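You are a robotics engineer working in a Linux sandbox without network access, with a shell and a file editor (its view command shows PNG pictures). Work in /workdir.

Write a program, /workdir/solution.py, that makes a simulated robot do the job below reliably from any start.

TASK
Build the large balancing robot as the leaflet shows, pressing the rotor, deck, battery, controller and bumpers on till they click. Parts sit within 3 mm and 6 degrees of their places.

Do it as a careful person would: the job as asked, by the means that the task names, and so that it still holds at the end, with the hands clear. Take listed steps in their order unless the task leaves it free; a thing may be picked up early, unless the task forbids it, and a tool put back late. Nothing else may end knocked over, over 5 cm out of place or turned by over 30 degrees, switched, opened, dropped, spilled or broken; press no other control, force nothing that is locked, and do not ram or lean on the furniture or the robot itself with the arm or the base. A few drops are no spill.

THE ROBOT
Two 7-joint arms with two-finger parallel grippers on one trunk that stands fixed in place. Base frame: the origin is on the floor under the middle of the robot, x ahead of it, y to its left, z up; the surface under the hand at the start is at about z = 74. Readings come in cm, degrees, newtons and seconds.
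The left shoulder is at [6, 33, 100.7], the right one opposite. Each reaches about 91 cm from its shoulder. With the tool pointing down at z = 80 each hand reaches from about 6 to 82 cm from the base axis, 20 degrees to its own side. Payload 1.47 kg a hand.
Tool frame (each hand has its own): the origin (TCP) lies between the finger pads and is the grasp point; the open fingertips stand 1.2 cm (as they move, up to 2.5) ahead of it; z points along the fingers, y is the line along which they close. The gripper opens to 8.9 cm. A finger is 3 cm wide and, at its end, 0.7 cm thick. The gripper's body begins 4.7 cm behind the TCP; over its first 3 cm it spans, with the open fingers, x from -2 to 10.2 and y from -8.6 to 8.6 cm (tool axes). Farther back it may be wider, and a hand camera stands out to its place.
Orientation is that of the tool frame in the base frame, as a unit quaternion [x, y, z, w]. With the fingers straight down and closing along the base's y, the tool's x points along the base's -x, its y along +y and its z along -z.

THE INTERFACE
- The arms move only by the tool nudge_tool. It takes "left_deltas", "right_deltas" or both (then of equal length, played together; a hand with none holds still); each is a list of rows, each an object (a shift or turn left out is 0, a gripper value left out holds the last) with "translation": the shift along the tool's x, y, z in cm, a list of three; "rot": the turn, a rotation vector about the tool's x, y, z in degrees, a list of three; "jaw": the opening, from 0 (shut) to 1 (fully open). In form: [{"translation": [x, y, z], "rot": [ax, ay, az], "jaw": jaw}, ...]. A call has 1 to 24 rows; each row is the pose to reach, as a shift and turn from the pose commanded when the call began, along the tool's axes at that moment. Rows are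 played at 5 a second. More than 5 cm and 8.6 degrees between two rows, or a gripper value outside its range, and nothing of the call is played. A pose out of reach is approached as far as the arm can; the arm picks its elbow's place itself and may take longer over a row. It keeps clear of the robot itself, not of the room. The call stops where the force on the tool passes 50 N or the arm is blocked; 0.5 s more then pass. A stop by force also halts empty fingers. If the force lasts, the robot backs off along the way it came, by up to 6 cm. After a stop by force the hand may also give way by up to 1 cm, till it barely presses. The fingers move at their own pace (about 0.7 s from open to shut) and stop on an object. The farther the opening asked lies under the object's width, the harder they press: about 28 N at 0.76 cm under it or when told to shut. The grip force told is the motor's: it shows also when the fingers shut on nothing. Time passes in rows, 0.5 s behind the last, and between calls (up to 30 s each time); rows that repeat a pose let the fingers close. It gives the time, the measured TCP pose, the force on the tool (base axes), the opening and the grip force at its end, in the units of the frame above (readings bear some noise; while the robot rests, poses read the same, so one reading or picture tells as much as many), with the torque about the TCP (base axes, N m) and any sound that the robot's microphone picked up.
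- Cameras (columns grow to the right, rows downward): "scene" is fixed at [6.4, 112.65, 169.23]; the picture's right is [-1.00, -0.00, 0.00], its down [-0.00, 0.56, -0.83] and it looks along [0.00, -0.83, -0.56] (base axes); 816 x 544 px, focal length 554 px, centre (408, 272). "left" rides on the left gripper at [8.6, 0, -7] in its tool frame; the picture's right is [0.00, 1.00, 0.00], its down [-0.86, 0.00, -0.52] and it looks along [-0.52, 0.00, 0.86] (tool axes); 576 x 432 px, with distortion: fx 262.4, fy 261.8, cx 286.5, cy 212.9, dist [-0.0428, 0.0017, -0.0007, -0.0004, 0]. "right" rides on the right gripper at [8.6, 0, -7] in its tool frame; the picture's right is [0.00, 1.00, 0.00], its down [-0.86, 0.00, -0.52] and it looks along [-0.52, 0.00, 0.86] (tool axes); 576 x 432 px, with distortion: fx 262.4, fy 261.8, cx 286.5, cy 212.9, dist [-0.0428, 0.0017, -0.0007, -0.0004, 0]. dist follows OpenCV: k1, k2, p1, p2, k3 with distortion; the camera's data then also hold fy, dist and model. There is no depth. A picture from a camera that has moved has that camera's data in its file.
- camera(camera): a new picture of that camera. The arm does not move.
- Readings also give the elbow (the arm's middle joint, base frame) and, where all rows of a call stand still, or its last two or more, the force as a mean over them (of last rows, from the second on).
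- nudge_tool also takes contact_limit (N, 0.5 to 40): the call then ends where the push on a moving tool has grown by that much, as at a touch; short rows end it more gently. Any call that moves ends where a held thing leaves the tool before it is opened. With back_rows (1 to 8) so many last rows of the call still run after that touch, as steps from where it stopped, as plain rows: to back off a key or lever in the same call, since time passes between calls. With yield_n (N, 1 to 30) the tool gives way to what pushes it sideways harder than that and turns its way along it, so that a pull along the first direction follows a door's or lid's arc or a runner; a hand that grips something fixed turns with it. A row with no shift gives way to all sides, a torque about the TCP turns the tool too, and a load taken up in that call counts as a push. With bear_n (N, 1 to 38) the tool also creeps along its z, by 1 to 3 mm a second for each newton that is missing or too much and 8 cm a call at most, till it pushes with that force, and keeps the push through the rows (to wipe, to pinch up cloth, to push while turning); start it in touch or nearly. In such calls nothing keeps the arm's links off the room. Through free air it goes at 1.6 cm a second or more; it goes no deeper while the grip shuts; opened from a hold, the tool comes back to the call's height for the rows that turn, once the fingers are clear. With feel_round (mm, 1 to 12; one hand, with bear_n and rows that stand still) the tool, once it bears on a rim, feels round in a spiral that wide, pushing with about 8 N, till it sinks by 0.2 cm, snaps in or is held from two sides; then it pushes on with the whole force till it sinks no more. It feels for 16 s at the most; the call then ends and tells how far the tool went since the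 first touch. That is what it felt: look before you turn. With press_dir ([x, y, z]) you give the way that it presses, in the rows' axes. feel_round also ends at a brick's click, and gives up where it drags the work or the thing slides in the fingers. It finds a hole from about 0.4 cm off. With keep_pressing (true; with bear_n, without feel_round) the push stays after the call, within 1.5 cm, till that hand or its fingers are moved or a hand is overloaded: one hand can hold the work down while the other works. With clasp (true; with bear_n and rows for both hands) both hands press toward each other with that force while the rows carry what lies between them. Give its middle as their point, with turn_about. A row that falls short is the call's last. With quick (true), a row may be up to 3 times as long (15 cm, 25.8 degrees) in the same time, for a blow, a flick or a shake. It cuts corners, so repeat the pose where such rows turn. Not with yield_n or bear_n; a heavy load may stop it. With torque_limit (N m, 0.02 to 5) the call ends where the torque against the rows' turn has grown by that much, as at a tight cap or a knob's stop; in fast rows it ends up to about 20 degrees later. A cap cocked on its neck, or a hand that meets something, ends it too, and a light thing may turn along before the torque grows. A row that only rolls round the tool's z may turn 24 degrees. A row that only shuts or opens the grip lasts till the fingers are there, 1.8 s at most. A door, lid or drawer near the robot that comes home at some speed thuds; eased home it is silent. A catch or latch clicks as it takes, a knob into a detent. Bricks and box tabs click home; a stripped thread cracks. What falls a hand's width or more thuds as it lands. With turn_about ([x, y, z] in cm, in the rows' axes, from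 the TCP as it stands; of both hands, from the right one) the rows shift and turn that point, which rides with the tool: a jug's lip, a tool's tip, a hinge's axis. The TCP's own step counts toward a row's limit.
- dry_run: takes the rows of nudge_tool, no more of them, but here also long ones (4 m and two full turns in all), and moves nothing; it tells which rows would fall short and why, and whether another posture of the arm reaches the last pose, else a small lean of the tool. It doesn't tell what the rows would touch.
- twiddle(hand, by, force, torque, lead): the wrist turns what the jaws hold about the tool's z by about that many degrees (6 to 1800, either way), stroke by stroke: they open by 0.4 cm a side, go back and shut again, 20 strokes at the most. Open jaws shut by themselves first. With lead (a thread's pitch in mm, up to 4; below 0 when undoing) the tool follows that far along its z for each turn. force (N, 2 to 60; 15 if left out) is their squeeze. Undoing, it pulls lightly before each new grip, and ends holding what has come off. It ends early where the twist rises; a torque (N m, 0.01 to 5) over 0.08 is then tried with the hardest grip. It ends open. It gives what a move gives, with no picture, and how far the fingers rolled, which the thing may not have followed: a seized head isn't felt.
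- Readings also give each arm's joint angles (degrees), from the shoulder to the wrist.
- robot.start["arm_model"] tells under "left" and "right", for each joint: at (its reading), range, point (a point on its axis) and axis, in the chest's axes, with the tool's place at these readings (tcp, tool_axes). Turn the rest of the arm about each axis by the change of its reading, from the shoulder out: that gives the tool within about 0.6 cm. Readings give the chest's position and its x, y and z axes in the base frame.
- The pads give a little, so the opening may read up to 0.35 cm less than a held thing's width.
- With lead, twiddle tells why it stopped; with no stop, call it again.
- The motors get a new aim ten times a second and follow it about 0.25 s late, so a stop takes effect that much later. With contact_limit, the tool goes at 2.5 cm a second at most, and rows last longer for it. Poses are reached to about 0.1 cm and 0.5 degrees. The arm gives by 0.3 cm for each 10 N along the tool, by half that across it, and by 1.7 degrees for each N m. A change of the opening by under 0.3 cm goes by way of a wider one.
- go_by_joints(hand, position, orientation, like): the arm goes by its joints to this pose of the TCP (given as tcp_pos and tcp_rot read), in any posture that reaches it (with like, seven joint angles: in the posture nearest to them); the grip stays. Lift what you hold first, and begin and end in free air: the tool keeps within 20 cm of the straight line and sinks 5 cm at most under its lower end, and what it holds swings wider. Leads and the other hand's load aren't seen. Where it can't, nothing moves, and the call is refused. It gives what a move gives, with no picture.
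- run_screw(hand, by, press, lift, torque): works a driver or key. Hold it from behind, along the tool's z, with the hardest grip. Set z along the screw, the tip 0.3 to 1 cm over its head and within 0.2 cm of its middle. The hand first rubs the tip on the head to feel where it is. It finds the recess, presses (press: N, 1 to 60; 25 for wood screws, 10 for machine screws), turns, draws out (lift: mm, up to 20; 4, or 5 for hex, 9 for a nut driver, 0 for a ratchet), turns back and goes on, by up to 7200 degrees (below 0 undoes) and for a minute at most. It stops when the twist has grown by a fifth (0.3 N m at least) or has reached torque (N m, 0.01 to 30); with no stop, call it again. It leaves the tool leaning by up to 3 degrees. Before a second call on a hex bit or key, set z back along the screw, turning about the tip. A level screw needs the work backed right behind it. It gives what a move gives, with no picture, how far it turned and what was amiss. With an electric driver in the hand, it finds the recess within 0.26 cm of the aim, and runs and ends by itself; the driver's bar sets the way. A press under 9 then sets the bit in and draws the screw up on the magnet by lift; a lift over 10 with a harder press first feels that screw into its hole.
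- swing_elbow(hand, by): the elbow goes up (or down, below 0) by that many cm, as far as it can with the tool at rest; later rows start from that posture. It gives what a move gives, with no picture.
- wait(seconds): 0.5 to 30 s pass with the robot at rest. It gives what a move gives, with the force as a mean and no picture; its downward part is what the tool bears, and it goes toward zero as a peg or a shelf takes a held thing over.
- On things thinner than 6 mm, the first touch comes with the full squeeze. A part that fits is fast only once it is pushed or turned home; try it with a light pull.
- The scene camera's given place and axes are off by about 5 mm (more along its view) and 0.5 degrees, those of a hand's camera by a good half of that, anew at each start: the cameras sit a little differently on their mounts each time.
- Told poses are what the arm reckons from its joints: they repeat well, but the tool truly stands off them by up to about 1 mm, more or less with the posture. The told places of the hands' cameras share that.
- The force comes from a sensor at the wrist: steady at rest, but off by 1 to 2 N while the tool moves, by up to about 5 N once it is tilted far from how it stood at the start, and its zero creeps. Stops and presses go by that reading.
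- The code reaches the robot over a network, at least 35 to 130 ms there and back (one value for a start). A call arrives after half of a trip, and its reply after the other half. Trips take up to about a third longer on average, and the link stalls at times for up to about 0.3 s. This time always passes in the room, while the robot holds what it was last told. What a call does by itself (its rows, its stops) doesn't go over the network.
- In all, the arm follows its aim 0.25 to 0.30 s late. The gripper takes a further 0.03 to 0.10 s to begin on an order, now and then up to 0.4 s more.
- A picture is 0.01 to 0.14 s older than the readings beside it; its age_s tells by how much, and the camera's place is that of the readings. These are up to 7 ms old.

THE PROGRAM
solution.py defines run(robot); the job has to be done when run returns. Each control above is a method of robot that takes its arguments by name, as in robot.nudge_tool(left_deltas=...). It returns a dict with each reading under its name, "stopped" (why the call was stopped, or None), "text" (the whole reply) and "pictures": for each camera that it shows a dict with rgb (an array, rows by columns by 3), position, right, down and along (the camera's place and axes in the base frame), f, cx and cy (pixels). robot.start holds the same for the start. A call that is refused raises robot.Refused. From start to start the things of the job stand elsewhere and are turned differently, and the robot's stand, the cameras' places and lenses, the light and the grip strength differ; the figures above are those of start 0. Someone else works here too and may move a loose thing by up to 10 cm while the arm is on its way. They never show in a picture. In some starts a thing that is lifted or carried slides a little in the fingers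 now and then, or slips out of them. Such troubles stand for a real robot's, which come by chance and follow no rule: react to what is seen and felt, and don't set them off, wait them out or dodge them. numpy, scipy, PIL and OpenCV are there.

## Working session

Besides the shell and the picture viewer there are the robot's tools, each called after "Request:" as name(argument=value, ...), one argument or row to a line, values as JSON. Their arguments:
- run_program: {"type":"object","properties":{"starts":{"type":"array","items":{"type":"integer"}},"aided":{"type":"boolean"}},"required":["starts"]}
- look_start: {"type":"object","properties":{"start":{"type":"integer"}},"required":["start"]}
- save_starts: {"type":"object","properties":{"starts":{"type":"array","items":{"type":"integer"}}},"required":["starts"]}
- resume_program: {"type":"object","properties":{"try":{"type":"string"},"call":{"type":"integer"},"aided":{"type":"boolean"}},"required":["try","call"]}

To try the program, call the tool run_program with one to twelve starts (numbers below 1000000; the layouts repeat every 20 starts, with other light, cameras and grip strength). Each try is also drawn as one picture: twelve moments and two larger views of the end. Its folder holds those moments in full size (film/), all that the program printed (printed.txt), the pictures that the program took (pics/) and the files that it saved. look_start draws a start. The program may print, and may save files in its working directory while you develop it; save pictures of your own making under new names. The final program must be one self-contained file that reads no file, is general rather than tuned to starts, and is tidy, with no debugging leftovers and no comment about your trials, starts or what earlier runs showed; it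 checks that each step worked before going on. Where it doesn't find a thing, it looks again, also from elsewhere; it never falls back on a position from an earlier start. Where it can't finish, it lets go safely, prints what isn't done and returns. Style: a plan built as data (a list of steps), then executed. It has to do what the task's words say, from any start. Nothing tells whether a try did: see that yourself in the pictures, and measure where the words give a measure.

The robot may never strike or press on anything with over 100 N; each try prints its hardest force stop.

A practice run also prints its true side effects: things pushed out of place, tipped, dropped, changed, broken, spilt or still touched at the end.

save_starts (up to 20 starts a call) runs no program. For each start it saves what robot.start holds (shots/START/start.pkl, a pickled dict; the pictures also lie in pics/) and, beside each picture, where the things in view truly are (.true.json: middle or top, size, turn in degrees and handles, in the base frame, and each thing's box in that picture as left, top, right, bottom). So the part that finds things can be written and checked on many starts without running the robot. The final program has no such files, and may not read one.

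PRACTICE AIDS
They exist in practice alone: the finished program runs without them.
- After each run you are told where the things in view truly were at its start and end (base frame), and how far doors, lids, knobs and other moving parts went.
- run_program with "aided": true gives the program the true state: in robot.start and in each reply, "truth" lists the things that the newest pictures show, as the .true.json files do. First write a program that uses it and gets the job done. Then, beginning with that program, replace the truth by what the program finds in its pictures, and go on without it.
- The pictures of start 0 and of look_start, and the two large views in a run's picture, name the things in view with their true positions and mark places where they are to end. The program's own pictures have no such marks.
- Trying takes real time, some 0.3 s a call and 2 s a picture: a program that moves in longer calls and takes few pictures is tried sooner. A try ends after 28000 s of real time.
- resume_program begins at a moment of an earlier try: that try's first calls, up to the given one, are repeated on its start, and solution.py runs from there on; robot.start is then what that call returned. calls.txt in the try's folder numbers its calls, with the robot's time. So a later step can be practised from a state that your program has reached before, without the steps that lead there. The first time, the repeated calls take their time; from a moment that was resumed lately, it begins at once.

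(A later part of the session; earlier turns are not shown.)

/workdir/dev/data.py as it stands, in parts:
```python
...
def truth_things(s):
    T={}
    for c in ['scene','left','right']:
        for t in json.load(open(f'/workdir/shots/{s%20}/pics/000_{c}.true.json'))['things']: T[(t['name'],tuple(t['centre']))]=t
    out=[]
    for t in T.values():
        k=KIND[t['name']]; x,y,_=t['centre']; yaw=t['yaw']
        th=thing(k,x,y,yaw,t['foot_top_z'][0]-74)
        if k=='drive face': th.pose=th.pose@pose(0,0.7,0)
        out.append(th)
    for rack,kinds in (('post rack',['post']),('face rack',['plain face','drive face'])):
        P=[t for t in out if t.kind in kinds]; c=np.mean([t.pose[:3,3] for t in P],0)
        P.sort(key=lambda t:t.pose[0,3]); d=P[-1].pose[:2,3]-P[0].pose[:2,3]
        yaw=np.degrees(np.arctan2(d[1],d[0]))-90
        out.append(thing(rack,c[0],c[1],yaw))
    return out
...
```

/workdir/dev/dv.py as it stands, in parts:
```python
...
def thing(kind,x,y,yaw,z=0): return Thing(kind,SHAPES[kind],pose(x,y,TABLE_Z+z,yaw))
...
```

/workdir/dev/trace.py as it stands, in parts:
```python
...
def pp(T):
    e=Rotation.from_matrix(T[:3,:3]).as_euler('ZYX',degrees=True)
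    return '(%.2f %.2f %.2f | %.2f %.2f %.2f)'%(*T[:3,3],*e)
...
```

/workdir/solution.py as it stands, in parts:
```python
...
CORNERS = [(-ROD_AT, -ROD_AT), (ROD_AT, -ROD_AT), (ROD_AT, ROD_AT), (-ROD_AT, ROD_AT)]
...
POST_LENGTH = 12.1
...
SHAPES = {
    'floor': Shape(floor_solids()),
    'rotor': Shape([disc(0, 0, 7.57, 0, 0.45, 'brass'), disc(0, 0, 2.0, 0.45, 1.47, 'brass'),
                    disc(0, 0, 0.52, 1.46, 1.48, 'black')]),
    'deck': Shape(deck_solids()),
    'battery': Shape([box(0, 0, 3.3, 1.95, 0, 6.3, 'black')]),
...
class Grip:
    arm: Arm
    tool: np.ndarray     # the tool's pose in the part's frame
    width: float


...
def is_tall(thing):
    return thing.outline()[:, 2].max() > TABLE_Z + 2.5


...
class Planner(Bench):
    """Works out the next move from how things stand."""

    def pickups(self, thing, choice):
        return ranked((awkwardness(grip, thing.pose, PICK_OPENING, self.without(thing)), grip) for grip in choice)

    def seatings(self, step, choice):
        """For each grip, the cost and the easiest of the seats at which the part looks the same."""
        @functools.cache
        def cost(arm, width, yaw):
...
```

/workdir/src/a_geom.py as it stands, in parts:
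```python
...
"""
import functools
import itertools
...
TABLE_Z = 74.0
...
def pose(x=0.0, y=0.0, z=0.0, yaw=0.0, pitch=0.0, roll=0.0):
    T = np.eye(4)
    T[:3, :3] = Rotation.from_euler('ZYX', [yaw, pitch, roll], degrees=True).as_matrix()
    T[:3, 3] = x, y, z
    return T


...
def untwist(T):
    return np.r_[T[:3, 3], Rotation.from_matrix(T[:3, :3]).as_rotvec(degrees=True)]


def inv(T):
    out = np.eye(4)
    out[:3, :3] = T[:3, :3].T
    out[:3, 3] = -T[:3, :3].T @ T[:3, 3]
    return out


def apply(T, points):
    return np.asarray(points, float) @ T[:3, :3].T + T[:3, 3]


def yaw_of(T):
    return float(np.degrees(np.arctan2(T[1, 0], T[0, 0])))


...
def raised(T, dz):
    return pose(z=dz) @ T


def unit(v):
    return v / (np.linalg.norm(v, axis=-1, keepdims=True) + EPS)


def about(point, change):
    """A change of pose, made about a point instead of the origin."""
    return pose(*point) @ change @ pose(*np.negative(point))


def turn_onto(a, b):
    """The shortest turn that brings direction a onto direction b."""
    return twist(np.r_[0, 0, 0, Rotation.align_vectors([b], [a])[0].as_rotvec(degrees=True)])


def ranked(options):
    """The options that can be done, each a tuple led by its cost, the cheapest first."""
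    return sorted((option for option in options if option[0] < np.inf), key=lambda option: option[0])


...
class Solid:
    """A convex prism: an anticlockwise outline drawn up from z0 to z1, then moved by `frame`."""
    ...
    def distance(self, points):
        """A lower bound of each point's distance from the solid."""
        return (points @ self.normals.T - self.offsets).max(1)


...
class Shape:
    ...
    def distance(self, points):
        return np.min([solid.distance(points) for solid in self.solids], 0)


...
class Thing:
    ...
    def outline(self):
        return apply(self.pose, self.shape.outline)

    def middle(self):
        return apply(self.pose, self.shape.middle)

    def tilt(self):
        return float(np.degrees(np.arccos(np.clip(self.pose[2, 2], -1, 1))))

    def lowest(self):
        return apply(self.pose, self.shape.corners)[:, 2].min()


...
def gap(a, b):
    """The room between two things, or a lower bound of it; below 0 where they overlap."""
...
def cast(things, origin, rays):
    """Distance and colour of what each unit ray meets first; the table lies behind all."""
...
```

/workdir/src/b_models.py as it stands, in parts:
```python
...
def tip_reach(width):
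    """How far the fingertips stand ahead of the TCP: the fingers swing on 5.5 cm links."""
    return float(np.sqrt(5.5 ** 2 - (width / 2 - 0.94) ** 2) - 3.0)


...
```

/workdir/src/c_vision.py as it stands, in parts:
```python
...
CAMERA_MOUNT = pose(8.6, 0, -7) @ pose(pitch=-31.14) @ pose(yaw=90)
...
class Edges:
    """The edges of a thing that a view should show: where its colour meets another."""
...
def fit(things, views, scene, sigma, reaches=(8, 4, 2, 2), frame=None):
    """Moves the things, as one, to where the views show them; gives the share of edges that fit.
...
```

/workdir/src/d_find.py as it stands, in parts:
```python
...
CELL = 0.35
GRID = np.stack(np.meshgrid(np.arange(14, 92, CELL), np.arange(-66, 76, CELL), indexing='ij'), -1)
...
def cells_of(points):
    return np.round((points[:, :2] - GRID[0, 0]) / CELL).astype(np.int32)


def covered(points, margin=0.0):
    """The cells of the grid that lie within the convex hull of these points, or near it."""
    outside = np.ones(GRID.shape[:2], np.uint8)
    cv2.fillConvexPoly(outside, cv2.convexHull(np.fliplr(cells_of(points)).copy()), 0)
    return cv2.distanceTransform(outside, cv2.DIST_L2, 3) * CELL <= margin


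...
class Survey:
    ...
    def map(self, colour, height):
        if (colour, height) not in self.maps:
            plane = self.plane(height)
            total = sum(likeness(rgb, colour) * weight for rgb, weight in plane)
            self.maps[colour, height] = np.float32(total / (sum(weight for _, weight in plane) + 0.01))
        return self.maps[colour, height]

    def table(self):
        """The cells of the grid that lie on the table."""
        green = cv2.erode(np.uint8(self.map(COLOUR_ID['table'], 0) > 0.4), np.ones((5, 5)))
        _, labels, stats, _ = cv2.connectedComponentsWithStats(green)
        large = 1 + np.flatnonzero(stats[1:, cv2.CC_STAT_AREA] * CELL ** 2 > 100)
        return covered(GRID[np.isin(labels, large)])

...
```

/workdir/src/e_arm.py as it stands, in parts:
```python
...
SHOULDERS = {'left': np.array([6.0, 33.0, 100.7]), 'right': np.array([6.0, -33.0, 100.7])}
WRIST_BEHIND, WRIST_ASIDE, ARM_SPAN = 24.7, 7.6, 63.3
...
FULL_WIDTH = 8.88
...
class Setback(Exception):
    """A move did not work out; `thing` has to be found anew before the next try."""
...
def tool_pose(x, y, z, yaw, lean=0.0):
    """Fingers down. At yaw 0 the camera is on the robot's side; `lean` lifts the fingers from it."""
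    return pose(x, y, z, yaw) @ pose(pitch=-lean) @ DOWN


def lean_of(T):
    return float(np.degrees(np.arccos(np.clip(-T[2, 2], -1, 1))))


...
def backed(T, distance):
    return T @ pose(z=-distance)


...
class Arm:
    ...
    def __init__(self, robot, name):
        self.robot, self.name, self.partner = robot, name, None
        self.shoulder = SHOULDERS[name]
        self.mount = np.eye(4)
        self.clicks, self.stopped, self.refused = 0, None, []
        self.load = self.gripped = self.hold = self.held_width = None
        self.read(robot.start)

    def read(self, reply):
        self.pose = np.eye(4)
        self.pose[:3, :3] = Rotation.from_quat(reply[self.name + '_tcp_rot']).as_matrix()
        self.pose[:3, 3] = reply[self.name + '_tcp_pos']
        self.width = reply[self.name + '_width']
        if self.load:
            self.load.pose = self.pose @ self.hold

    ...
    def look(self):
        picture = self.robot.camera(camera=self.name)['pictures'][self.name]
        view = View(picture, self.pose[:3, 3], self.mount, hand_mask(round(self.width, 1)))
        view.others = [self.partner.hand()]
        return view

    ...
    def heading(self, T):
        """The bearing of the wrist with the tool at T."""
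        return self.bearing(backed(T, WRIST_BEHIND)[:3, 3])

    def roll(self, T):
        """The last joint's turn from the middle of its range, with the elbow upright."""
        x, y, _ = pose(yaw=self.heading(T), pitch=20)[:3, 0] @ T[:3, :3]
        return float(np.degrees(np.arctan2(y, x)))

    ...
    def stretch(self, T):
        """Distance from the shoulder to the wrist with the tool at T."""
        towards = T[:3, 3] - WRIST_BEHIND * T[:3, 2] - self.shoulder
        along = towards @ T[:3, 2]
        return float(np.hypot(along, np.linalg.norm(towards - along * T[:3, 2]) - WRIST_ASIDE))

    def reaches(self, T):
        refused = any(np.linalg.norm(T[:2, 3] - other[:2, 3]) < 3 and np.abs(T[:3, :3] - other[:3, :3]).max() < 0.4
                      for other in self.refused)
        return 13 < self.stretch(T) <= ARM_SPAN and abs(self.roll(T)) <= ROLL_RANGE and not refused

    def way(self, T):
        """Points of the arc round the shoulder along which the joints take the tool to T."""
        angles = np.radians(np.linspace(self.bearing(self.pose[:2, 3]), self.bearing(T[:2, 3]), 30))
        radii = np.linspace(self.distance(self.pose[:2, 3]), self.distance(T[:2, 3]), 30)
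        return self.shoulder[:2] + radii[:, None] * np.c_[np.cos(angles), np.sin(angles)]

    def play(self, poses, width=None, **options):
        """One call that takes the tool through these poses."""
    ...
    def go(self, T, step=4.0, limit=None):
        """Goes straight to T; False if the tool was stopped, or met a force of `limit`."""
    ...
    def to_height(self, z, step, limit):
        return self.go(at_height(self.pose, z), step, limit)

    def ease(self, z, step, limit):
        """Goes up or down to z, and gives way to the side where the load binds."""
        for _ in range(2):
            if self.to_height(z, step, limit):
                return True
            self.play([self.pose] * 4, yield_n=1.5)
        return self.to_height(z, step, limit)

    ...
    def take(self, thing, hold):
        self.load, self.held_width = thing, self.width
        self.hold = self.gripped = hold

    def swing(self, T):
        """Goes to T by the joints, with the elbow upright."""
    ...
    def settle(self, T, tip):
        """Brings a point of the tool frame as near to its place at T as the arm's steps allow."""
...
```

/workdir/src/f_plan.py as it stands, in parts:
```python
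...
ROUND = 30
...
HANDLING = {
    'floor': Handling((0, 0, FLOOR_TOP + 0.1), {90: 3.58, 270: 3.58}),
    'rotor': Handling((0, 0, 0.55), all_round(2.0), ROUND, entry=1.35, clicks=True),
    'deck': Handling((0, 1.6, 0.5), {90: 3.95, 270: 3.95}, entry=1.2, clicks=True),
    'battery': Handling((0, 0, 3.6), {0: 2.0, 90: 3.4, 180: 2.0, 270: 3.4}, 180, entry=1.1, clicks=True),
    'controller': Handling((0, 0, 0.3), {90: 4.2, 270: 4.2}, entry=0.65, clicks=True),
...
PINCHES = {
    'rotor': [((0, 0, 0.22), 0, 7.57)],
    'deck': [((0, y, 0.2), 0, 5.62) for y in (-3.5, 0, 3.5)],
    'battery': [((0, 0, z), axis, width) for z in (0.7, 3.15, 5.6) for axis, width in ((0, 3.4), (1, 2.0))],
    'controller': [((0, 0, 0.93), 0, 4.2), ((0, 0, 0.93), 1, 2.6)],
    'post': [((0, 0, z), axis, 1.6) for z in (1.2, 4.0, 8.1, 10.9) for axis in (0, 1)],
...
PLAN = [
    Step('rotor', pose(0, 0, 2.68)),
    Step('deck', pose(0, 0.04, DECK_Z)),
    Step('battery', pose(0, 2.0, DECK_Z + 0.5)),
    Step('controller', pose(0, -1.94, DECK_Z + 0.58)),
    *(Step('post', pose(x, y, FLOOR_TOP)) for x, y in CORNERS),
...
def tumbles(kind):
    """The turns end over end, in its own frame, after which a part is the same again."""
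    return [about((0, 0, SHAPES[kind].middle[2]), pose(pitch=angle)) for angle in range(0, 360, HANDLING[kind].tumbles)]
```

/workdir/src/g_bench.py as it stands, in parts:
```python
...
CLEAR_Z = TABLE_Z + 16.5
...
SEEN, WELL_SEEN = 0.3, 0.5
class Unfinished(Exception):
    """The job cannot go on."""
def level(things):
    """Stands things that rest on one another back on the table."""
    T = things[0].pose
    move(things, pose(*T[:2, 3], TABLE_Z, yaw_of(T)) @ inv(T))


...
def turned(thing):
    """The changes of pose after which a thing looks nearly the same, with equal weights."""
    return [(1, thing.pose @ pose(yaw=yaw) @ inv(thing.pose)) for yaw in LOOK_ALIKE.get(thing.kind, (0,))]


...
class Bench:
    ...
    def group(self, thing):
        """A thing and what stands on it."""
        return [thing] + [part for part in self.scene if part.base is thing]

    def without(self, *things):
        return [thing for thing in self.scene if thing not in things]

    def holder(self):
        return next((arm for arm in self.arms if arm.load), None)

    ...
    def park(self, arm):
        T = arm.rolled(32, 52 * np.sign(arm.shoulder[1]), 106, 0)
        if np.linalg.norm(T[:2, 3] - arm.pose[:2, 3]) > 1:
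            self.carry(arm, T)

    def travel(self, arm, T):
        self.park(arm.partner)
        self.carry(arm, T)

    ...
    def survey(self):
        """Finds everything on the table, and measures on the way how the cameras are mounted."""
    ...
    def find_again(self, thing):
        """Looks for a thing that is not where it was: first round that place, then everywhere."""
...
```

```bash
cd /workdir; cat > src/h_choose.py <<'E'


# ---------------------------------------------------------------- choosing hand and grip

PICK_OPENING, PINCH_OPENING, RELEASE_OPENING = 1.6, 1.0, 0.8
MOST_LEAN, MOST_SEATING_LEAN = 62, 30
MEETING = (44, 0, 108)
PILLARS = [Thing('shoulder', SHAPES['shoulder'], pose(x, y, TABLE_Z)) for x, y, _ in SHOULDERS.values()]


@dataclass(eq=False)
class Grip:
    arm: Arm
    part: Thing
    tool: np.ndarray     # the tool's pose in the part's frame
    width: float
    opening: float = PICK_OPENING

    def hand(self, where):
        """The open hand, with the part at `where`."""
        return self.arm.hand(where @ self.tool, self.width + self.opening)

    def depth(self):
        """How far the part reaches in past the fingertips."""
        return tip_reach(self.width) - apply(inv(self.tool), self.part.shape.corners)[:, 2].min()


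@dataclass
class Move:
    """A grip, and where its part is to go: onto the assembly, to the other hand or onto the table."""
    grip: Grip
    goal: np.ndarray       # in the floor plate's frame if there is a step, else in the base frame
    step: Step = None
    taker: Grip = None


def grip_in_use(arm):
    return Grip(arm, arm.load, inv(arm.hold), arm.held_width, RELEASE_OPENING)


def grips(arms, part, leans=(0,)):
    """The grips from above, with which a part is seated if they do not lean."""
    x, y, z = HANDLING[part.kind].spot
    found = []
    for arm, (yaw, width), lean in itertools.product(arms, HANDLING[part.kind].widths.items(), leans):
        tips = tool_pose(x, y, z + 1.5 * abs(np.sin(np.radians(lean))), yaw, lean)
        found.append(Grip(arm, part, backed(tips, tip_reach(width)), width))
    return found


def pinches(arms, part):
    """Other grips on a part, as it lies, that keep the fingers above the table."""
    found = []
    for (point, axis, width), yaw, pitch in itertools.product(PINCHES[part.kind], (0, 180), range(-60, 61, 15)):
        closing = part.pose[:3, axis]
        tips = tool_pose(0, 0, 0, np.degrees(np.arctan2(-closing[0], closing[1])))
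        tips = pose(*apply(part.pose, point)) @ turn_onto(tips[:3, 1], closing) @ tips @ pose(yaw=yaw, pitch=pitch)
        if lean_of(tips) < MOST_LEAN:
            room = (tips[2, 3] - TABLE_Z - np.abs(tips[2, :2]) @ [1.5, width / 2 + 1.1]) / -tips[2, 2]
            for depth in {min(depth, room) for depth in (0.4, 1.2) if room > 0.12}:
                tool = inv(part.pose) @ backed(tips, tip_reach(width) - depth)
                found += [Grip(arm, part, tool, width, PINCH_OPENING) for arm in arms]
    return [grip for grip in found if gap(grip.hand(part.pose), part) > 0.2]


def awkwardness(grip, where, obstacles):
    """How bad it is to work with this grip on its part at `where`; inf if it cannot be done."""
    arm, tool, part = grip.arm, where @ grip.tool, replace(grip.part, pose=where)
    above = raised(tool, max(2, CLEAR_Z - part.lowest()))
    if lean_of(tool) > MOST_LEAN or not (arm.reaches(tool) and arm.reaches(above)):
        return np.inf
    hand = grip.hand(where)
    room = min(gap(hand, other) for other in obstacles + PILLARS)
    if room < 0.15 or hand.lowest() < TABLE_Z - 0.1:
        return np.inf
    eye = apply(tool, CAMERA_MOUNT[:3, 3])
    sight = apply(where, [0, 0, 0.5]) - eye
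    hidden = cast(obstacles, eye, unit(sight)[None])[0][0] < np.linalg.norm(sight) - 2
    across = max(0, np.sign(arm.shoulder[1]) * -arm.heading(tool) - 50) / 5
    return (1 / room + hidden + across + (arm.roll(tool) / 150) ** 4 + max(0, arm.stretch(above) - 55) / 5
            + lean_of(tool) / 6)


def standing(grip, xy, yaw):
    """The part's pose upright on the table, or as little above it as the hand needs."""
    where = pose(*xy, TABLE_Z, yaw)
    return raised(where, np.clip(TABLE_Z - grip.hand(where).lowest(), 0, 1.2))


def footprint(points, margin=0.0):
    """The outline on the table of these points, widened by a margin."""
    ring = margin * np.c_[np.cos(np.arange(8) * np.pi / 4), np.sin(np.arange(8) * np.pi / 4)]
    return cv2.convexHull(np.float32(points[:, None, :2] + ring).reshape(-1, 2))


def overlap(a, b):
    return cv2.intersectConvexConvex(a, b)[0] > 0


class Planner(Bench):
    """Works out the next move from how things stand."""

    def pickups(self, choice):
        return ranked((awkwardness(grip, grip.part.pose, self.without(grip.part)), grip) for grip in choice)

    def free_spots(self, part, arms, keep_free=()):
        """A few places on the table that these arms reach and that have room for a part."""
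        free = self.table.copy()
        for other in [*self.without(part), *keep_free]:
            free &= ~covered(other.outline(), 3.0 * (other.shape.high[2] > 2.5))
        room = cv2.distanceTransform(np.uint8(free), cv2.DIST_L2, 5) * CELL
        room[np.any([np.abs(arm.distance(GRID) - 45) > 17 for arm in arms], 0)] = 0
        for _ in range(6):
            cell = np.unravel_index(room.argmax(), room.shape)
            if room[cell] > np.hypot(*part.shape.corners[:, :2].T).max() + 0.5:
                yield GRID[cell]
            room[np.linalg.norm(GRID - GRID[cell], axis=-1) < 4] = 0

    def to_seat(self, grip, steps, known):
        """The moves that seat a part with this grip; `known` keeps the costs already worked out."""
        grip = replace(grip, opening=RELEASE_OPENING)
        for step, yaw in itertools.product(steps, range(0, 360, HANDLING[grip.part.kind].turns)):
            seat = step.seat @ pose(yaw=yaw)
            key = grip.arm, grip.width, *(seat @ grip.tool).round(2).flat
            if key not in known:
                known[key] = awkwardness(grip, self.floor.pose @ seat, self.without(grip.part))
            if lean_of(seat @ grip.tool) < MOST_SEATING_LEAN:
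                yield known[key], Move(grip, seat, step)

    def to_table(self, grip, seatings, spots):
        """The moves to a spot from which the part can be taken with one of the grips that seat it."""
        others = self.without(grip.part)
        for xy in [] if HANDLING[grip.part.kind].edge_on else spots:
            options = []
            for where in (standing(grip, xy, yaw) for yaw in range(0, 360, 30)):
                if (cost := awkwardness(grip, where, others)) < np.inf:
                    onward = [more + awkwardness(taker, where, others) for more, taker in seatings]
                    options.append((cost + min(onward), Move(grip, where)))
            if ranked(options):
                return options
        return []

    def to_partner(self, grip, seating_cost):
        """The moves by which the other hand takes the part in the air, with a grip from its top."""
        giver, hand = grip.arm, grip.hand(np.eye(4))
        towards = unit(giver.partner.shoulder - giver.shoulder)
        for tumble, plain in itertools.product(tumbles(grip.part.kind), grips([giver.partner], grip.part)):
            taker = replace(plain, tool=tumble @ plain.tool)
            if (room := gap(hand, taker.hand(np.eye(4)))) < 0.25:
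                continue
            onward = min(seating_cost(plain), 15) + 1 / room + (1 - tumble[2, 2])
            upright = turn_onto(grip.tool[:3, 2] - taker.tool[:3, 2], towards)
            for turn in range(0, 360, 15):
                where = pose(pitch=turn) @ upright
                where = pose(*(MEETING - apply(where, grip.part.shape.middle))) @ where
                poses = [(one.arm, backed(where @ one.tool, back)) for one in (grip, taker) for back in (0, 18)]
                if all(arm.reaches(T) and lean_of(T) < 95 for arm, T in poses):
                    yield onward + sum((arm.roll(T) / 150) ** 4 + lean_of(T) / 90 for arm, T in poses), Move(
                        grip, where, taker=taker)

    def choose_for(self, part, steps):
        """The best move that seats this part, or else brings it nearer to that; None if there is none."""
        known = {}

        def seating_cost(grip):
            return min((cost for cost, _ in self.to_seat(grip, steps, known)), default=np.inf)

        def best(starts, way):
            onward = ((cost, ranked(way(grip))) for cost, grip in starts)
            options = ((cost + moves[0][0], moves[0][1]) for cost, moves in onward if moves)
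            return next((move for _, move in ranked(itertools.islice(options, 12))), None)

        held = [(0, grip_in_use(self.holder()))] if self.holder() else []
        if move := best(held or self.pickups(grips(self.arms, part)), lambda grip: self.to_seat(grip, steps, known)):
            return move
        seatings = ranked((seating_cost(grip), grip) for grip in grips(self.arms, part))[:4]
        if not seatings:
            return None
        starts = held or self.pickups(grips(self.arms, part, (0, -12, 12, -24, 24)) + pinches(self.arms, part))
        spots = list(self.free_spots(part, self.arms))
        ways = [(starts[:30], lambda grip: self.to_table(grip, seatings, spots)),
                (starts, lambda grip: self.to_partner(grip, seating_cost))]
        return next(filter(None, itertools.starmap(best, ways if part.tilt() < 45 else ways[::-1])), None)

    def choose(self, steps, parts):
        """The next move towards one of these steps, with the part that is easiest to pick up."""
        if len(parts) > 1:
            parts.sort(key=lambda part: min([np.inf] + [cost for cost, _ in self.pickups(grips(self.arms, part))]))
        for part in parts:
            if move := self.choose_for(part, steps):
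                return move
        raise Unfinished(f'no hand can bring a {steps[0].kind} to its seat')

    def floor_shift(self, arm, reach):
        """The least shift that brings the rods within reach, and the loose parts in its way."""
        corners = self.floor.outline()
        rods = apply(self.floor.pose, [(x, y, 0) for x, y in CORNERS])[:, :2]
        others = [(other, footprint(other.outline(), 3.5 if other.kind in HANDLING and not other.base else 0.7))
                  for other in self.without(self.floor)]
        plate, options = footprint(corners)[:, 0], []
        for shift in np.mgrid[-25:25.0, -25:25.0].reshape(2, -1).T:
            if arm.distance(rods + shift).max() < reach and self.table[tuple(cells_of(plate + shift).T)].all():
                there, swept = footprint(plate + shift), footprint(np.r_[plate, plate + shift])
                in_way = [other for other, outline in others if overlap(outline, there) or (
                    other.shape.high[2] > 2.5 and overlap(footprint(other.outline()), swept))]
                if all(other.kind in HANDLING for other in in_way):
                    options.append((np.linalg.norm(shift) + 6 * len(in_way), shift, in_way))
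        return ranked(options)[0][1:] if options else (None, [])

    def fetch_floor(self):
        """The next move towards having the floor plate within reach of the racks' arm; None if it is."""
        rack = next(thing for thing in self.scene if thing.kind == 'face rack')
        arm = min(self.arms, key=lambda arm: arm.distance(rack.pose[:2, 3]))
        reach = WRIST_ASIDE + np.sqrt(ARM_SPAN ** 2 - (CLEAR_Z + POST_LENGTH + WRIST_BEHIND - arm.shoulder[2]) ** 2)
        if arm.distance(apply(self.floor.pose, [(x, y, 0) for x, y in CORNERS])[:, :2]).max() < reach:
            return None
        shift, in_way = self.floor_shift(arm, reach - 2.5)
        if shift is not None:
            goal = replace(self.floor, pose=pose(*shift) @ self.floor.pose)
            part = in_way[0] if in_way else self.floor
            for _, grip in self.pickups(grips(self.arms, part)):
                places = [standing(grip, xy, yaw_of(part.pose)) for xy in self.free_spots(part, [grip.arm], [goal])]
                for where in places if in_way else [goal.pose]:
                    if awkwardness(grip, where, self.without(part)) < np.inf:
                        return Move(grip, where)
        raise Unfinished('the floor plate cannot be brought within reach')

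    def watching_poses(self, watcher, hand, target):
        """Poses from which the free hand's camera sees the flat side of a face that `hand` holds."""
        options = []
        for yaw, lean in itertools.product(range(0, 360, 10), (20, 32)):
            T = tool_pose(0, 0, 0, yaw, lean)
            T = pose(*(target[:3, 3] - apply(T @ CAMERA_MOUNT, [0, 0, 32]))) @ T
            facing = abs(np.sin(np.radians(yaw - yaw_of(target))))
            if facing > 0.6 and watcher.reaches(T):
                if min(gap(watcher.hand(T, FULL_WIDTH), other) for other in [*self.scene, hand]) > 3.5:
                    options.append((watcher.stretch(T) / 20 - facing + (watcher.roll(T) / 150) ** 4, T))
        return [T for _, T in ranked(options)]
E
cat > src/i_build.py <<'E'


# ---------------------------------------------------------------- building

TRIES = 12
HOVER, LIFT = 0.5, 3.0
SNUG, LOOSE = (0.1, 0.05, 0.05, 0.3, 0.3, 1.0), (0.4, 0.05, 0.4, 0.3, 4.0, 1.0)
PECKS = [(0, 0), (0, 0), (0, 0.12), (0, -0.12), (0.12, 0), (-0.12, 0), (0, 0.22), (0, -0.22), (0.22, 0), (-0.22, 0)]


def leeway(part, sigma):
    """How far a part may be off; the turn of a round one cannot be seen."""
    return (*sigma[:5], 0.01) if HANDLING[part.kind].turns == ROUND else sigma


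def slides(arm):
    """The holds into which a load may have slid: along the fingers, or round the line between them."""
    pads = (0, 0, tip_reach(arm.held_width) - 1)
    return ([pose(z=z) @ arm.gripped for z in np.arange(0, grip_in_use(arm).depth(), 0.6)]
            + [about(pads, pose(pitch=angle)) @ arm.gripped for angle in (-32, -20, -9, 9, 20, 32)])


class Builder(Planner):
    """Carries out the moves, and checks each."""

    def measure_hold(self, arm, views):
        """Measures how the load lies in the fingers; False if the views do not show it."""
        load, tool = arm.load, views[0].tool
        others = self.without(load)

        def fitted(hold, sigma, reaches):
            trial = replace(load, pose=tool @ hold)
            share = fit([trial], views, others + [trial], leeway(load, sigma), reaches, tool)
            return share, share * sum(Edges(view, trial, others).found() for view in views), inv(tool) @ trial.pose

        share, merit, hold = fitted(arm.gripped, SNUG if len(views) == 1 else LOOSE, (4, 2, 2))
        if share < 0.9:
            slid = max((fitted(start, LOOSE, (6, 3, 2)) for start in slides(arm)), key=lambda result: result[1])
            if slid[0] > max(share + 0.06, WELL_SEEN) and slid[1] > 1.15 * merit:
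                share, _, hold = slid
                arm.gripped = hold
        if share > SEEN:
            arm.hold, load.pose = hold, arm.pose @ hold
        return share > SEEN

    def close_on(self, grip, where):
        """From just short of a part at `where`, moves in and grips it; gives its pose in the tool frame."""
        arm, part, T = grip.arm, grip.part, where @ grip.tool
        arm.go(backed(T, grip.depth() + 1.5), 1.0, 6)
        if not (arm.go(backed(T, 0.6), 1.0, 5) and arm.go(T, 0.15, 4)) and untwist(inv(arm.pose) @ T)[2] > 0.3:
            arm.go(backed(arm.pose, 2))
            raise Setback(f'the fingers landed on something at the {part.kind}', part)
        arm.grip(0)
        if abs(arm.width - grip.width) > min(0.4, grip.width / 2):
            self.back_off(grip)
            raise Setback(f'the fingers missed the {part.kind}', part)
        hold = inv(arm.pose) @ where
        return pose(y=-apply(hold, grip.tool[:3, 3])[1]) @ hold

    def back_off(self, grip):
        grip.arm.load = None
        grip.arm.grip(grip.width + grip.opening)
        grip.arm.go(backed(grip.arm.pose, grip.depth() + 4), 2.0)

    def pick(self, grip):
        arm, part = grip.arm, grip.part
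        T = backed(part.pose @ grip.tool, grip.depth() + 3)
        self.travel(arm, T)
        arm.grip(grip.width + grip.opening)
        if not arm.go(T, 2.0, 6):
            raise Setback(f'something is in the way of the {part.kind}', part)
        before, trials = part.pose, [replace(part, pose=change @ part.pose) for _, change in turned(part)]
        sigma = leeway(part, (1, 1, 0.03, 0.02, 0.02, 5)) if part.tilt() < 0.5 else (0.4, 0.4, 0.1, 2, 2, 4)
        view, others = arm.look(), self.without(part)
        shares = [fit([trial], [view], others + [trial], sigma, (12, 6, 3, 2), pose(*trial.middle())) for trial in trials]
        if max(shares) < SEEN:
            raise Setback(f'the {part.kind} is not where it was', part)
        part.pose = trials[int(np.argmax(shares))].pose
        change = untwist(inv(before) @ part.pose)
        if np.linalg.norm(change[:3]) > 1 or np.linalg.norm(change[3:]) > 10:
            raise Setback(f'the {part.kind} lies otherwise than was thought')
        part.origin = part.pose
        arm.take(part, self.close_on(grip, part.pose))
        part.base = None
        arm.to_height(arm.pose[2, 3] + LIFT, 0.6, 15)

    def set_down(self, arm, where):
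        """Puts the load down at a free place, by touch. The floor plate is carried there low."""
        part = arm.load
        if part is self.floor:
            arm.go(raised(where @ inv(arm.hold), LIFT), 1.0, 8)
        else:
            self.travel(arm, where @ inv(arm.hold))
        seen = self.measure_hold(arm, [arm.look()])
        T = where @ inv(arm.hold)
        arm.hover(raised(T, 1.0))
        arm.to_height(T[2, 3] - 1.5, 0.1, 4)
        self.back_off(replace(grip_in_use(arm), opening=PINCH_OPENING))
        if not seen or part.tilt() > 4 or abs(part.pose[2, 3] - TABLE_Z) > 0.4:
            raise Setback(f'the {part.kind} may not stand upright', part)
        level([part])

    def hand_over(self, giver, where, taker):
        """Holds the load up between the arms, where the other hand takes it."""
        part, arm = giver.load, taker.arm
        self.travel(giver, where @ inv(giver.hold))
        self.measure_hold(giver, [giver.look()])
        arm.grip(taker.width + taker.opening)
        arm.swing(backed(part.pose @ taker.tool, 18))
        arm.go(backed(part.pose @ taker.tool, taker.depth() + 3), 2.0, 6)
        seen = replace(part)
        if fit([seen], [arm.look()], self.without(part) + [seen], (0.2, 0.2, 0.2, 1, 1, 1), (8, 4, 2, 2)) < SEEN:
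            seen = part
        try:
            hold = self.close_on(taker, seen.pose)
        except Setback as setback:
            arm.go(backed(arm.pose, 12))
            raise Setback(setback, None if giver.load else part) from None
        given = replace(grip_in_use(giver), opening=PINCH_OPENING)
        arm.take(part, max((hold @ tumble for tumble in tumbles(part.kind)), key=lambda T: -T[2, 2]))
        self.back_off(given)
        giver.go(backed(giver.pose, 8))

    def call_watcher(self, arm, hover):
        """Brings the free hand to where it sees from the side a face that hovers over its seat."""
        watcher = arm.partner
        for T in self.watching_poses(watcher, arm.hand(raised(hover, -POST_LENGTH)), hover @ arm.hold)[:4]:
            try:
                watcher.grip(FULL_WIDTH)
                watcher.swing(T)
                return watcher
            except Setback:
                if not arm.load:
                    raise
        return None

    def sight(self, arm, watcher):
        """Measures the assembly and the hold; gives the camera's idea of where the tool is, from the arm's."""
        assembly, views = self.group(self.floor), [arm.look()]
        level(assembly)
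        if fit(assembly, views, self.scene, (0.7, 0.7, 0.1, 0.1, 0.1, 3)) < SEEN:
            raise Setback('the assembly is not where it was', self.floor)
        if watcher:
            view, seen = watcher.look(), [replace(thing) for thing in assembly]
            fit(seen, [view], self.without(*assembly) + seen, (0.2, 0.2, 0.2, 0.15, 0.15, 0.15), (4, 2, 2))
            view.pose = self.floor.pose @ inv(seen[0].pose) @ view.pose
            views.append(view)
        self.measure_hold(arm, views)
        return inv(arm.hold) @ inv(views[0].tool) @ arm.pose

    def slide_home(self, arm, home, entry):
        """Lowers a part that lies loosely in its seat; True if it went in and came to rest."""
        if not arm.to_height(home + entry - 0.7, 0.1, 4):
            return False
        arm.ease(min(home + 0.6, arm.pose[2, 3]), 0.5, 6)
        return not arm.to_height(home - 0.6, 0.1, 4) and arm.pose[2, 3] < home + 0.3 * entry

    def press_home(self, arm, home, entry):
        """Presses a part on, harder each time; True if it clicked."""
        clicks = arm.clicks
        arm.to_height(home - 0.5, 0.1, 4)
        if arm.clicks == clicks and arm.pose[2, 3] > home + entry - 0.3:
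            arm.play([arm.pose] * 3, bear_n=8, feel_round=3, press_dir=(-arm.pose[2, :3]).tolist())
        if arm.clicks == clicks and arm.pose[2, 3] > home + entry - 0.15:
            return False
        for force in (12, 18, 26, 36):
            arm.to_height(arm.pose[2, 3] - 2.0, 0.1, force)
            if arm.clicks > clicks:
                return True
        return False

    def insert(self, arm, seat):
        """Takes the load to its seat; where it does not go in, measures anew and tries beside."""
        part, handling = arm.load, HANDLING[arm.load.kind]
        lift = handling.entry + HOVER
        hover = raised(self.floor.pose @ seat @ inv(arm.hold), lift)
        self.travel(arm, hover)
        watcher = self.call_watcher(arm, hover) if handling.edge_on else None
        push = self.press_home if handling.clicks else self.slide_home
        for peck in [None, *PECKS]:
            tool = self.sight(arm, watcher)
            T = self.floor.pose @ seat @ pose(*peck or ()) @ tool
            if np.linalg.norm(untwist(inv(hover) @ T)[3:]) > 8:
                raise Setback(f'the {part.kind} has turned in the fingers')
            if not arm.hover(raised(T, lift)):
                arm.go(raised(arm.pose, LIFT))
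                raise Setback(f'something is in the way of the {part.kind}', self.floor)
            if peck:
                arm.settle(raised(T, lift), arm.hold[:3, 3])
                if push(arm, T[2, 3], handling.entry):
                    self.back_off(grip_in_use(arm))
                    part.base, part.pose = self.floor, self.floor.pose @ seat
                    return
                if not arm.ease(T[2, 3] + lift, 0.5, 6):
                    break
        raise Unfinished(f'the {part.kind} does not go into its seat')

    def is_seated(self, part, seat):
        turns = itertools.product(range(0, 360, HANDLING[part.kind].turns), tumbles(part.kind))
        offs = (untwist(inv(self.floor.pose @ seat @ pose(yaw=yaw) @ tumble) @ part.pose) for yaw, tumble in turns)
        return any(np.linalg.norm(off[:3]) < 0.3 and np.linalg.norm(off[3:]) < 5 for off in offs)

    def check(self, arm, part, seat):
        """Looks whether a loose part that was just let go sits in its seat."""
        view, assembly = arm.look(), self.group(self.floor)
        level(assembly)
        fit(assembly, [view], self.scene, (0.5, 0.5, 0.1, 0.1, 0.1, 2))
        trial = replace(part)
        share = fit([trial], [view], self.without(part) + [trial], (0.1, 0.1, 0.3, 0.5, 0.5, 2), (6, 3, 2))
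        seated = share > SEEN and self.is_seated(trial, seat)
        level(assembly)
        if not seated:
            part.base = None
            raise Setback(f'the {part.kind} does not seem to sit in its seat', part)

    def carry_out(self, move):
        arm, part = move.grip.arm, move.grip.part
        if not arm.load:
            self.pick(move.grip)
        if move.taker:
            self.hand_over(arm, move.goal, move.taker)
        elif not move.step:
            self.set_down(arm, move.goal)
        else:
            self.insert(arm, move.goal)
            if not HANDLING[part.kind].clicks:
                self.check(arm, part, move.goal)

    def persist(self, next_move):
        """Makes the moves that `next_move` gives, till it gives none; looks anew after each setback."""
        for _ in range(TRIES):
            if not (move := next_move()):
                return
            try:
                self.carry_out(move)
            except Setback as setback:
                print(f'Setback: {setback}.')
                if setback.thing:
                    self.find_again(setback.thing)
        raise Unfinished('a part could not be fitted in many tries')

    def build(self, steps):
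        """Does one of these steps, which are of one kind, and gives it back."""
        parts = [thing for thing in self.scene if thing.kind == steps[0].kind and thing.base is not self.floor]

        def done():
            part = parts[0]
            if part.base is self.floor:
                return min(steps, key=lambda step: np.linalg.norm((self.floor.pose @ step.seat - part.pose)[:3, 3]))
            if not (self.holder() or HANDLING[part.kind].clicks):
                return next((step for step in steps if self.is_seated(part, step.seat)), None)
            return None

        def next_move():
            if done():
                return None
            move = self.choose(steps, parts)
            parts[:] = [move.grip.part]
            return move

        self.persist(next_move)
        step = done()
        if parts[0].base is not self.floor:
            parts[0].base, parts[0].pose = self.floor, self.floor.pose @ step.seat
        return step

    def let_go(self):
        """Puts down whatever a hand still holds, and takes both hands out of the way."""
        if arm := self.holder():
            grip, part = grip_in_use(arm), arm.load
            places = [part.origin] + [standing(grip, xy, yaw_of(part.pose)) for xy in self.free_spots(part, [arm])]
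            with contextlib.suppress(Setback):
                self.set_down(arm, min(places, key=lambda where: awkwardness(grip, where, self.without(part))))
        for arm in self.arms:
            with contextlib.suppress(Setback):
                self.park(arm)
E
cat > src/z_main.py <<'E'


def run(robot):
    builder = Builder(robot)
    steps = list(PLAN)
    try:
        builder.survey()
        builder.persist(builder.fetch_floor)
        while steps:
            steps.remove(builder.build([step for step in steps if step.kind == steps[0].kind]))
        print('The balancing robot is built.')
    except (Unfinished, Setback, robot.Refused) as trouble:
        print(f'Stopped: {trouble}. Not fitted: {", ".join(step.kind for step in steps)}.')
    builder.let_go()
E
sed -i 's/^import functools$/import contextlib\nimport functools/' src/a_geom.py
cat > dev/t7.py <<'E'
# offline planner test on the layouts
from data import *
class R: pass
def bench(s):
    r=R(); r.start=pickle.load(open(f'/workdir/shots/{s}/start.pkl','rb')); b=Builder(r)
    f=sorted(glob.glob(f'/workdir/runs/*_start{s}/scene.pkl'))
    if f:
        d=pickle.load(open(f[-1],'rb')); b.scene=[Thing(k,SHAPES[k],T) for k,T,_ in d['scene']]; b.table=d['table']
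        for t,(_,_,i) in zip(b.scene,d['scene']): t.base=None if i is None else b.scene[i]
    else:
        b.scene=truth_things(s); x0=min(t.pose[0,3] for t in b.scene)-4
        b.table=(GRID[...,0]>x0)&(np.abs(GRID[...,1]-5)<58)
        for t in b.scene:
            if t.kind=='post': t.base=[q for q in b.scene if q.kind=='post rack'][0]
            if t.kind.endswith('face'): t.base=[q for q in b.scene if q.kind=='face rack'][0]
    b.floor=[t for t in b.scene if t.kind=='floor'][0]
    return b
def simulate(b,steps,parts,out):
    for k in range(5):
        m=b.choose(steps,parts); g=m.grip; t=g.part; parts=[t]; held=b.holder()
        pl='' if held else '%.0f'%lean_of(t.pose@g.tool)
        if m.taker:
            out.append('PASS[%s %s lean%s w%.1f meet %.0f/%.0f room %.2f]'%(t.kind[:3],g.arm.name[0],pl,g.width,lean_of(m.goal@g.tool),lean_of(m.goal@m.taker.tool),gap(g.hand(m.goal),m.taker.hand(m.goal))))
            g.arm.load=None; a=m.taker.arm; a.pose=m.goal@m.taker.tool; a.width=m.taker.width
            a.take(t,max((inv(m.taker.tool)@u for u in tumbles(t.kind)),key=lambda T:-T[2,2])); t.pose=a.pose@a.hold; continue
        g.arm.load=None
        if not m.step:
            out.append('RELAY[%s %s lean%s/%.0f %s->%s]'%(t.kind[:3],g.arm.name[0],pl,lean_of(m.goal@g.tool),t.pose[:2,3].round(),(m.goal[:3,3]-[0,0,74]).round(1))); t.pose=m.goal; t.base=None; level([t]); continue
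        c=(0 if held else awkwardness(g,t.pose,b.without(t)))+awkwardness(g,b.floor.pose@m.goal,b.without(t))
        txt='%s:%s%.0f'%(t.kind[:2],g.arm.name[0],c)+(' lean'+pl if pl not in('','0') else '')
        if HANDLING[t.kind].edge_on:
            tg=raised(b.floor.pose@m.goal,12.6); txt+='w%d'%len(b.watching_poses(g.arm.partner,g.arm.hand(raised(tg@g.tool,-12.1),.3),tg))
        out.append(txt); t.pose=b.floor.pose@m.goal; t.base=b.floor; return m.step
    raise Unfinished('loop')
if __name__=='__main__':
  for s in map(int,sys.argv[1:]):
    b=bench(s); out=[]; t0=time.time()
    try:
        while m:=b.fetch_floor():
            t=m.grip.part; out.append('SHIFT[%s %s %s->%s]'%(t.kind,m.grip.arm.name[0],t.pose[:2,3].round(),m.goal[:2,3].round())); t.pose=m.goal
        steps=list(PLAN)
        while steps:
            parts=[t for t in b.scene if t.kind==steps[0].kind and t.base is not b.floor]
            if not parts: steps.pop(0); continue
            steps.remove(simulate(b,[q for q in steps if q.kind==steps[0].kind],parts,out))
    except Unfinished as e: out.append('FAIL '+str(e))
    print(s,'%.0fs'%(time.time()-t0),' '.join(out),flush=True)
E
cd dev; python t7.py $(seq 0 2 19) > /tmp/a0.txt 2>&1 & cd /workdir/dev; python t7.py $(seq 1 2 19) > /tmp/a1.txt 2>&1; wait; sort -n /tmp/a0.txt /tmp/a1.txt
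```

```text
0 4s ro:r2 de:r2 ba:r2 co:r3 po:l2 po:l2 po:l3 po:l3 dr:l1w19 dr:l2w14 pl:l2w20 pl:l2w15 to:r1 bu:r6 bu:r6 bu:r6 RELAY[bum r lean0/0 [ 68. -30.]->[ 39.5 -19.1   0. ]] bu:l8
1 8s SHIFT[floor l [61. 20.]->[59. 28.]] ro:l2 RELAY[dec r lean0/0 [ 58. -29.]->[44.1 10.3  0. ]] de:l2 ba:l1 co:l6 po:l2 po:l1 po:l3 po:l3 dr:l2w6 dr:l2w5 pl:l2w11 pl:l2w9 to:l1 RELAY[bum r lean12/12 [ 74. -10.]->[52.8 -7.6  0. ]] bu:l6 RELAY[bum r lean12/12 [72. -3.]->[54.6 -5.5  0. ]] bu:l6
2 5s ro:r2 de:l2 ba:r2 RELAY[con r lean0/0 [ 37. -31.]->[54.9  1.9  0. ]] co:l3 po:l2 po:l2 po:l3 po:l2 dr:l1w30 dr:l2w26 pl:l2w17 pl:l2w34 to:r1 bu:r6 bu:r6 bu:r8 bu:r9
3 3s SHIFT[floor l [63.  1.]->[46. -2.]] FAIL no hand can bring a rotor to its seat
4 3s ro:r2 de:l2 ba:r2 co:r4 po:l2 po:l1 po:l2 po:l2 dr:l1w13 dr:l2w12 pl:l2w18 pl:l2w19 to:r1 bu:r7 RELAY[bum r lean12/12 [ 78. -19.]->[ 46.2 -14.2   0. ]] bu:l6
5 3s ro:r1 de:r2 ba:l1 co:r3 po:l2 po:l2 po:l1 po:l1 dr:l1w26 dr:l1w17 pl:l2w21 pl:l2w18 to:r1 bu:r6 bu:r6 bu:r7 bu:r7
6 4s ro:r2 de:r2 ba:l1 co:r5 po:l2 po:l2 po:l2 po:l1 dr:l1w13 dr:l1w19 pl:l2w14 pl:l2w19 to:r1 bu:r6 bu:r6 bu:l6 bu:l7
7 2s ro:r2 de:l2 ba:r2 co:r3 po:l2 po:l2 po:l2 po:l1 dr:l1w18 dr:l1w14 pl:l2w15 pl:l2w19 to:r1 bu:r6 bu:r7
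8 7s SHIFT[floor l [59.  7.]->[55. 10.]] ro:l2 de:l5 ba:r2 co:l4 po:l2 po:l3 po:l2 po:l3 dr:l2w12 dr:l2w12 pl:l2w16 pl:l2w19 to:r2 bu:r6 bu:r7 bu:r7 FAIL no hand can bring a bumper to its seat
9 2s ro:r1 de:r2 ba:r1 co:r3 po:l2 po:l2 po:l3 po:l1 dr:l1w27 dr:l1w20 pl:l2w16 pl:l2w32 to:r1 bu:r6 bu:r6
10 2s ro:l3 de:r3 ba:r2 RELAY[con r lean12/12 [ 25. -33.]->[ 32.9 -19.1   0. ]] co:r4 po:l2 po:l2 po:l2 po:l1 dr:l1w19 dr:l1w13 pl:l2w18 pl:l2w13 to:l1 bu:r6 bu:r7
11 6s ro:l3 de:r2 ba:r1 co:r3 po:l3 po:l3 po:l2 po:l2 dr:l1w19 dr:l2w29 pl:l2w25 pl:l2w16 to:r1 bu:r6 RELAY[bum r lean12/12 [35. -2.]->[ 33.9 -22.3   0. ]] bu:r6
12 7s SHIFT[floor l [63.  5.]->[54.  8.]] ro:r2 de:r3 ba:l1 co:r4 po:l2 po:l2 po:l3 po:l3 dr:l2w15 dr:l2w18 pl:l2w16 pl:l2w18 to:r2 bu:r6 bu:r6 RELAY[bum r lean0/0 [ 64. -42.]->[ 47.9 -12.5   0. ]] bu:l6 RELAY[bum r lean0/0 [ 60. -46.]->[ 47.9 -12.5   0. ]] bu:l7
13 7s ro:r1 de:r2 ba:r1 co:r4 po:l2 po:l3 po:l2 po:l2 dr:l1w25 dr:l1w27 pl:l2w18 pl:l2w17 to:r1 bu:r6 bu:r6 bu:l14 RELAY[bum r lean12/12 [ 40. -11.]->[ 33.6 -22.3   0. ]] bu:r6
14 1s ro:l2 de:r3 ba:r2 co:r5 po:l2 po:l3 po:l3 po:l2 dr:l1w15 dr:l1w13 pl:l2w19 pl:l2w14 to:l1 bu:r6 bu:r7
15 2s ro:l2 de:r3 ba:r2 co:r4 po:l2 po:l2 po:l2 po:l1 dr:l3w15 dr:l3w14 pl:l2w14 pl:l2w19 to:r1 bu:r6 bu:l6
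16 1s ro:l1 de:r3 ba:r2 co:r5 po:l1 po:l1 po:l2 po:l2 dr:l1w19 dr:l1w17 pl:l2w24 pl:l2w28 to:r1 bu:r6 bu:r7
17 2s ro:r2 de:r2 ba:r1 co:r4 po:l2 po:l2 po:l2 po:l2 dr:l1w26 dr:l1w17 pl:l2w21 pl:l2w27 to:r1 bu:r6 bu:r6
18 1s ro:l2 de:r3 ba:r2 co:r5 po:l2 po:l2 po:l2 po:l2 dr:l1w16 dr:l1w17 pl:l2w17 pl:l2w13 to:r2 bu:r7 bu:l7
19 6s ro:l2 RELAY[dec r lean0/0 [ 46. -30.]->[44.8 -7.6  0. ]] de:l2 ba:l1 RELAY[con r lean0/0 [ 57. -16.]->[45.5 -5.8  0. ]] co:l3 po:l2 po:l2 po:l2 po:l3 dr:l2w6 dr:l2w6 pl:l2w10 pl:l2w10 to:l2 bu:l7 RELAY[bum r lean0/0 [ 67. -21.]->[52.8 -7.6  0. ]] bu:l6
```

```bash
cd /workdir; python - <<'E'
p='/workdir/src/h_choose.py'; s=open(p).read()
i=s.index('def footprint('); j=s.index('class Planner')
s=s[:i]+'''def footprint(points):
    """The room above the part of the table that these points span."""
    return Solid(cv2.convexHull(np.float32(points[:, :2]))[:, 0], 0, 200, 'unsure')


'''+s[j:]
i=s.index('    def floor_shift('); j=s.index('    def fetch_floor')
s=s[:i]+'''    def floor_shift(self, arm, reach):
        """The least shift that brings the rods within reach, and the loose parts in its way."""
        plate = apply(self.floor.pose, 1.17 * RODS)
        others = [(other, other.outline()) for other in self.without(self.floor) if not other.base]
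        options = []
        for shift in np.mgrid[-25:25.0, -25:25.0, :1].reshape(3, -1).T:
            rods = apply(self.floor.pose, RODS) + shift
            if arm.distance(rods[:, :2]).max() < reach and self.table[tuple(cells_of(plate + shift).T)].all():
                there, swept = footprint(plate + shift), footprint(np.r_[plate, plate + shift])
                in_way = [other for other, points in others
                          if there.distance(points).min() < (2.5 if other.kind in HANDLING else 0.7)
                          or (other.is_tall() and swept.distance(points).min() < 0.2)]
                if all(other.kind in HANDLING for other in in_way):
                    options.append((np.linalg.norm(shift) + 6 * len(in_way), shift, in_way))
        return ranked(options)[0][1:] if options else (None, [])

'''+s[j:]
s=s.replace("apply(self.floor.pose, [(x, y, 0) for x, y in CORNERS])[:, :2]","apply(self.floor.pose, RODS)[:, :2]")
s=s.replace("3.0 * (other.shape.high[2] > 2.5)","3.0 * other.is_tall()")
s=s.replace("PILLARS =","RODS = np.c_[CORNERS, np.zeros(4)]\nPILLARS =")
open(p,'w').write(s)
p='/workdir/src/a_geom.py'; s=open(p).read()
s=s.replace('''    def lowest(self):''','''    def is_tall(self):
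        return self.shape.high[2] > 2.5

    def lowest(self):''')
open(p,'w').write(s)
E
cd dev; python t7.py 1 3 8 12; cat > t13.py <<'E'
from t7 import *
b=bench(8); out=[]
while m:=b.fetch_floor(): m.grip.part.pose=m.goal
steps=list(PLAN)
try:
  while steps:
    parts=[t for t in b.scene if t.kind==steps[0].kind and t.base is not b.floor]
    steps.remove(simulate(b,[q for q in steps if q.kind==steps[0].kind],parts,out))
except Unfinished:
    t=parts[0]; print(pp(t.pose),pp(inv(b.floor.pose)@t.pose))
    for c,g in b.pickups(grips(b.arms,t,(0,-12,12,-24,24))+pinches(b.arms,t))[:8]: print(c,g.arm.name,pp(g.tool))
    print(list(b.free_spots(t,b.arms)))
    print(ranked((c,g.arm.name) for g in grips(b.arms,t) for c,m in b.to_seat(g,steps,{}))[:3])
E
python t13.py
```

```text
1 6s SHIFT[floor l [61. 20.]->[52. 18.]] ro:l2 RELAY[dec r lean0/0 [ 58. -29.]->[41.3 -0.6  0. ]] de:l2 ba:l1 co:r5 po:l2 po:l1 po:l1 po:l2 dr:l2w13 dr:l1w11 pl:l2w17 pl:l2w17 to:l1 RELAY[bum r lean12/12 [ 74. -10.]->[ 49.3 -11.1   0. ]] bu:r6 RELAY[bum r lean12/12 [72. -3.]->[ 49.3 -11.1   0. ]] bu:l6
3 4s SHIFT[rotor r [45.  5.]->[ 47. -49.]] SHIFT[bumper l [42. -3.]->[43. 50.]] SHIFT[floor l [63.  1.]->[51.  4.]] ro:r1 de:r2 ba:r1 co:r3 po:l3 po:l2 po:l3 po:l3 dr:l2w21 dr:l2w14 pl:l2w22 pl:l2w14 to:r1 bu:l6 bu:r6 bu:r6 bu:r7
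8 4s SHIFT[bumper l [46.  6.]->[64. 55.]] SHIFT[floor l [59.  7.]->[55. 10.]] ro:l2 de:l5 ba:r2 co:l4 po:l2 po:l3 po:l2 po:l3 dr:l2w12 dr:l2w12 pl:l2w16 pl:l2w19 to:r2 bu:r6 bu:r7 bu:r7 bu:l6
12 8s SHIFT[floor l [63.  5.]->[54.  8.]] ro:r2 de:r3 ba:l1 co:r4 po:l2 po:l2 po:l3 po:l3 dr:l2w15 dr:l2w18 pl:l2w16 pl:l2w18 to:r2 bu:r6 bu:r6 RELAY[bum r lean0/0 [ 64. -42.]->[ 47.9 -12.5   0. ]] bu:l6 RELAY[bum r lean0/0 [ 60. -46.]->[ 47.9 -12.5   0. ]] bu:l7
```

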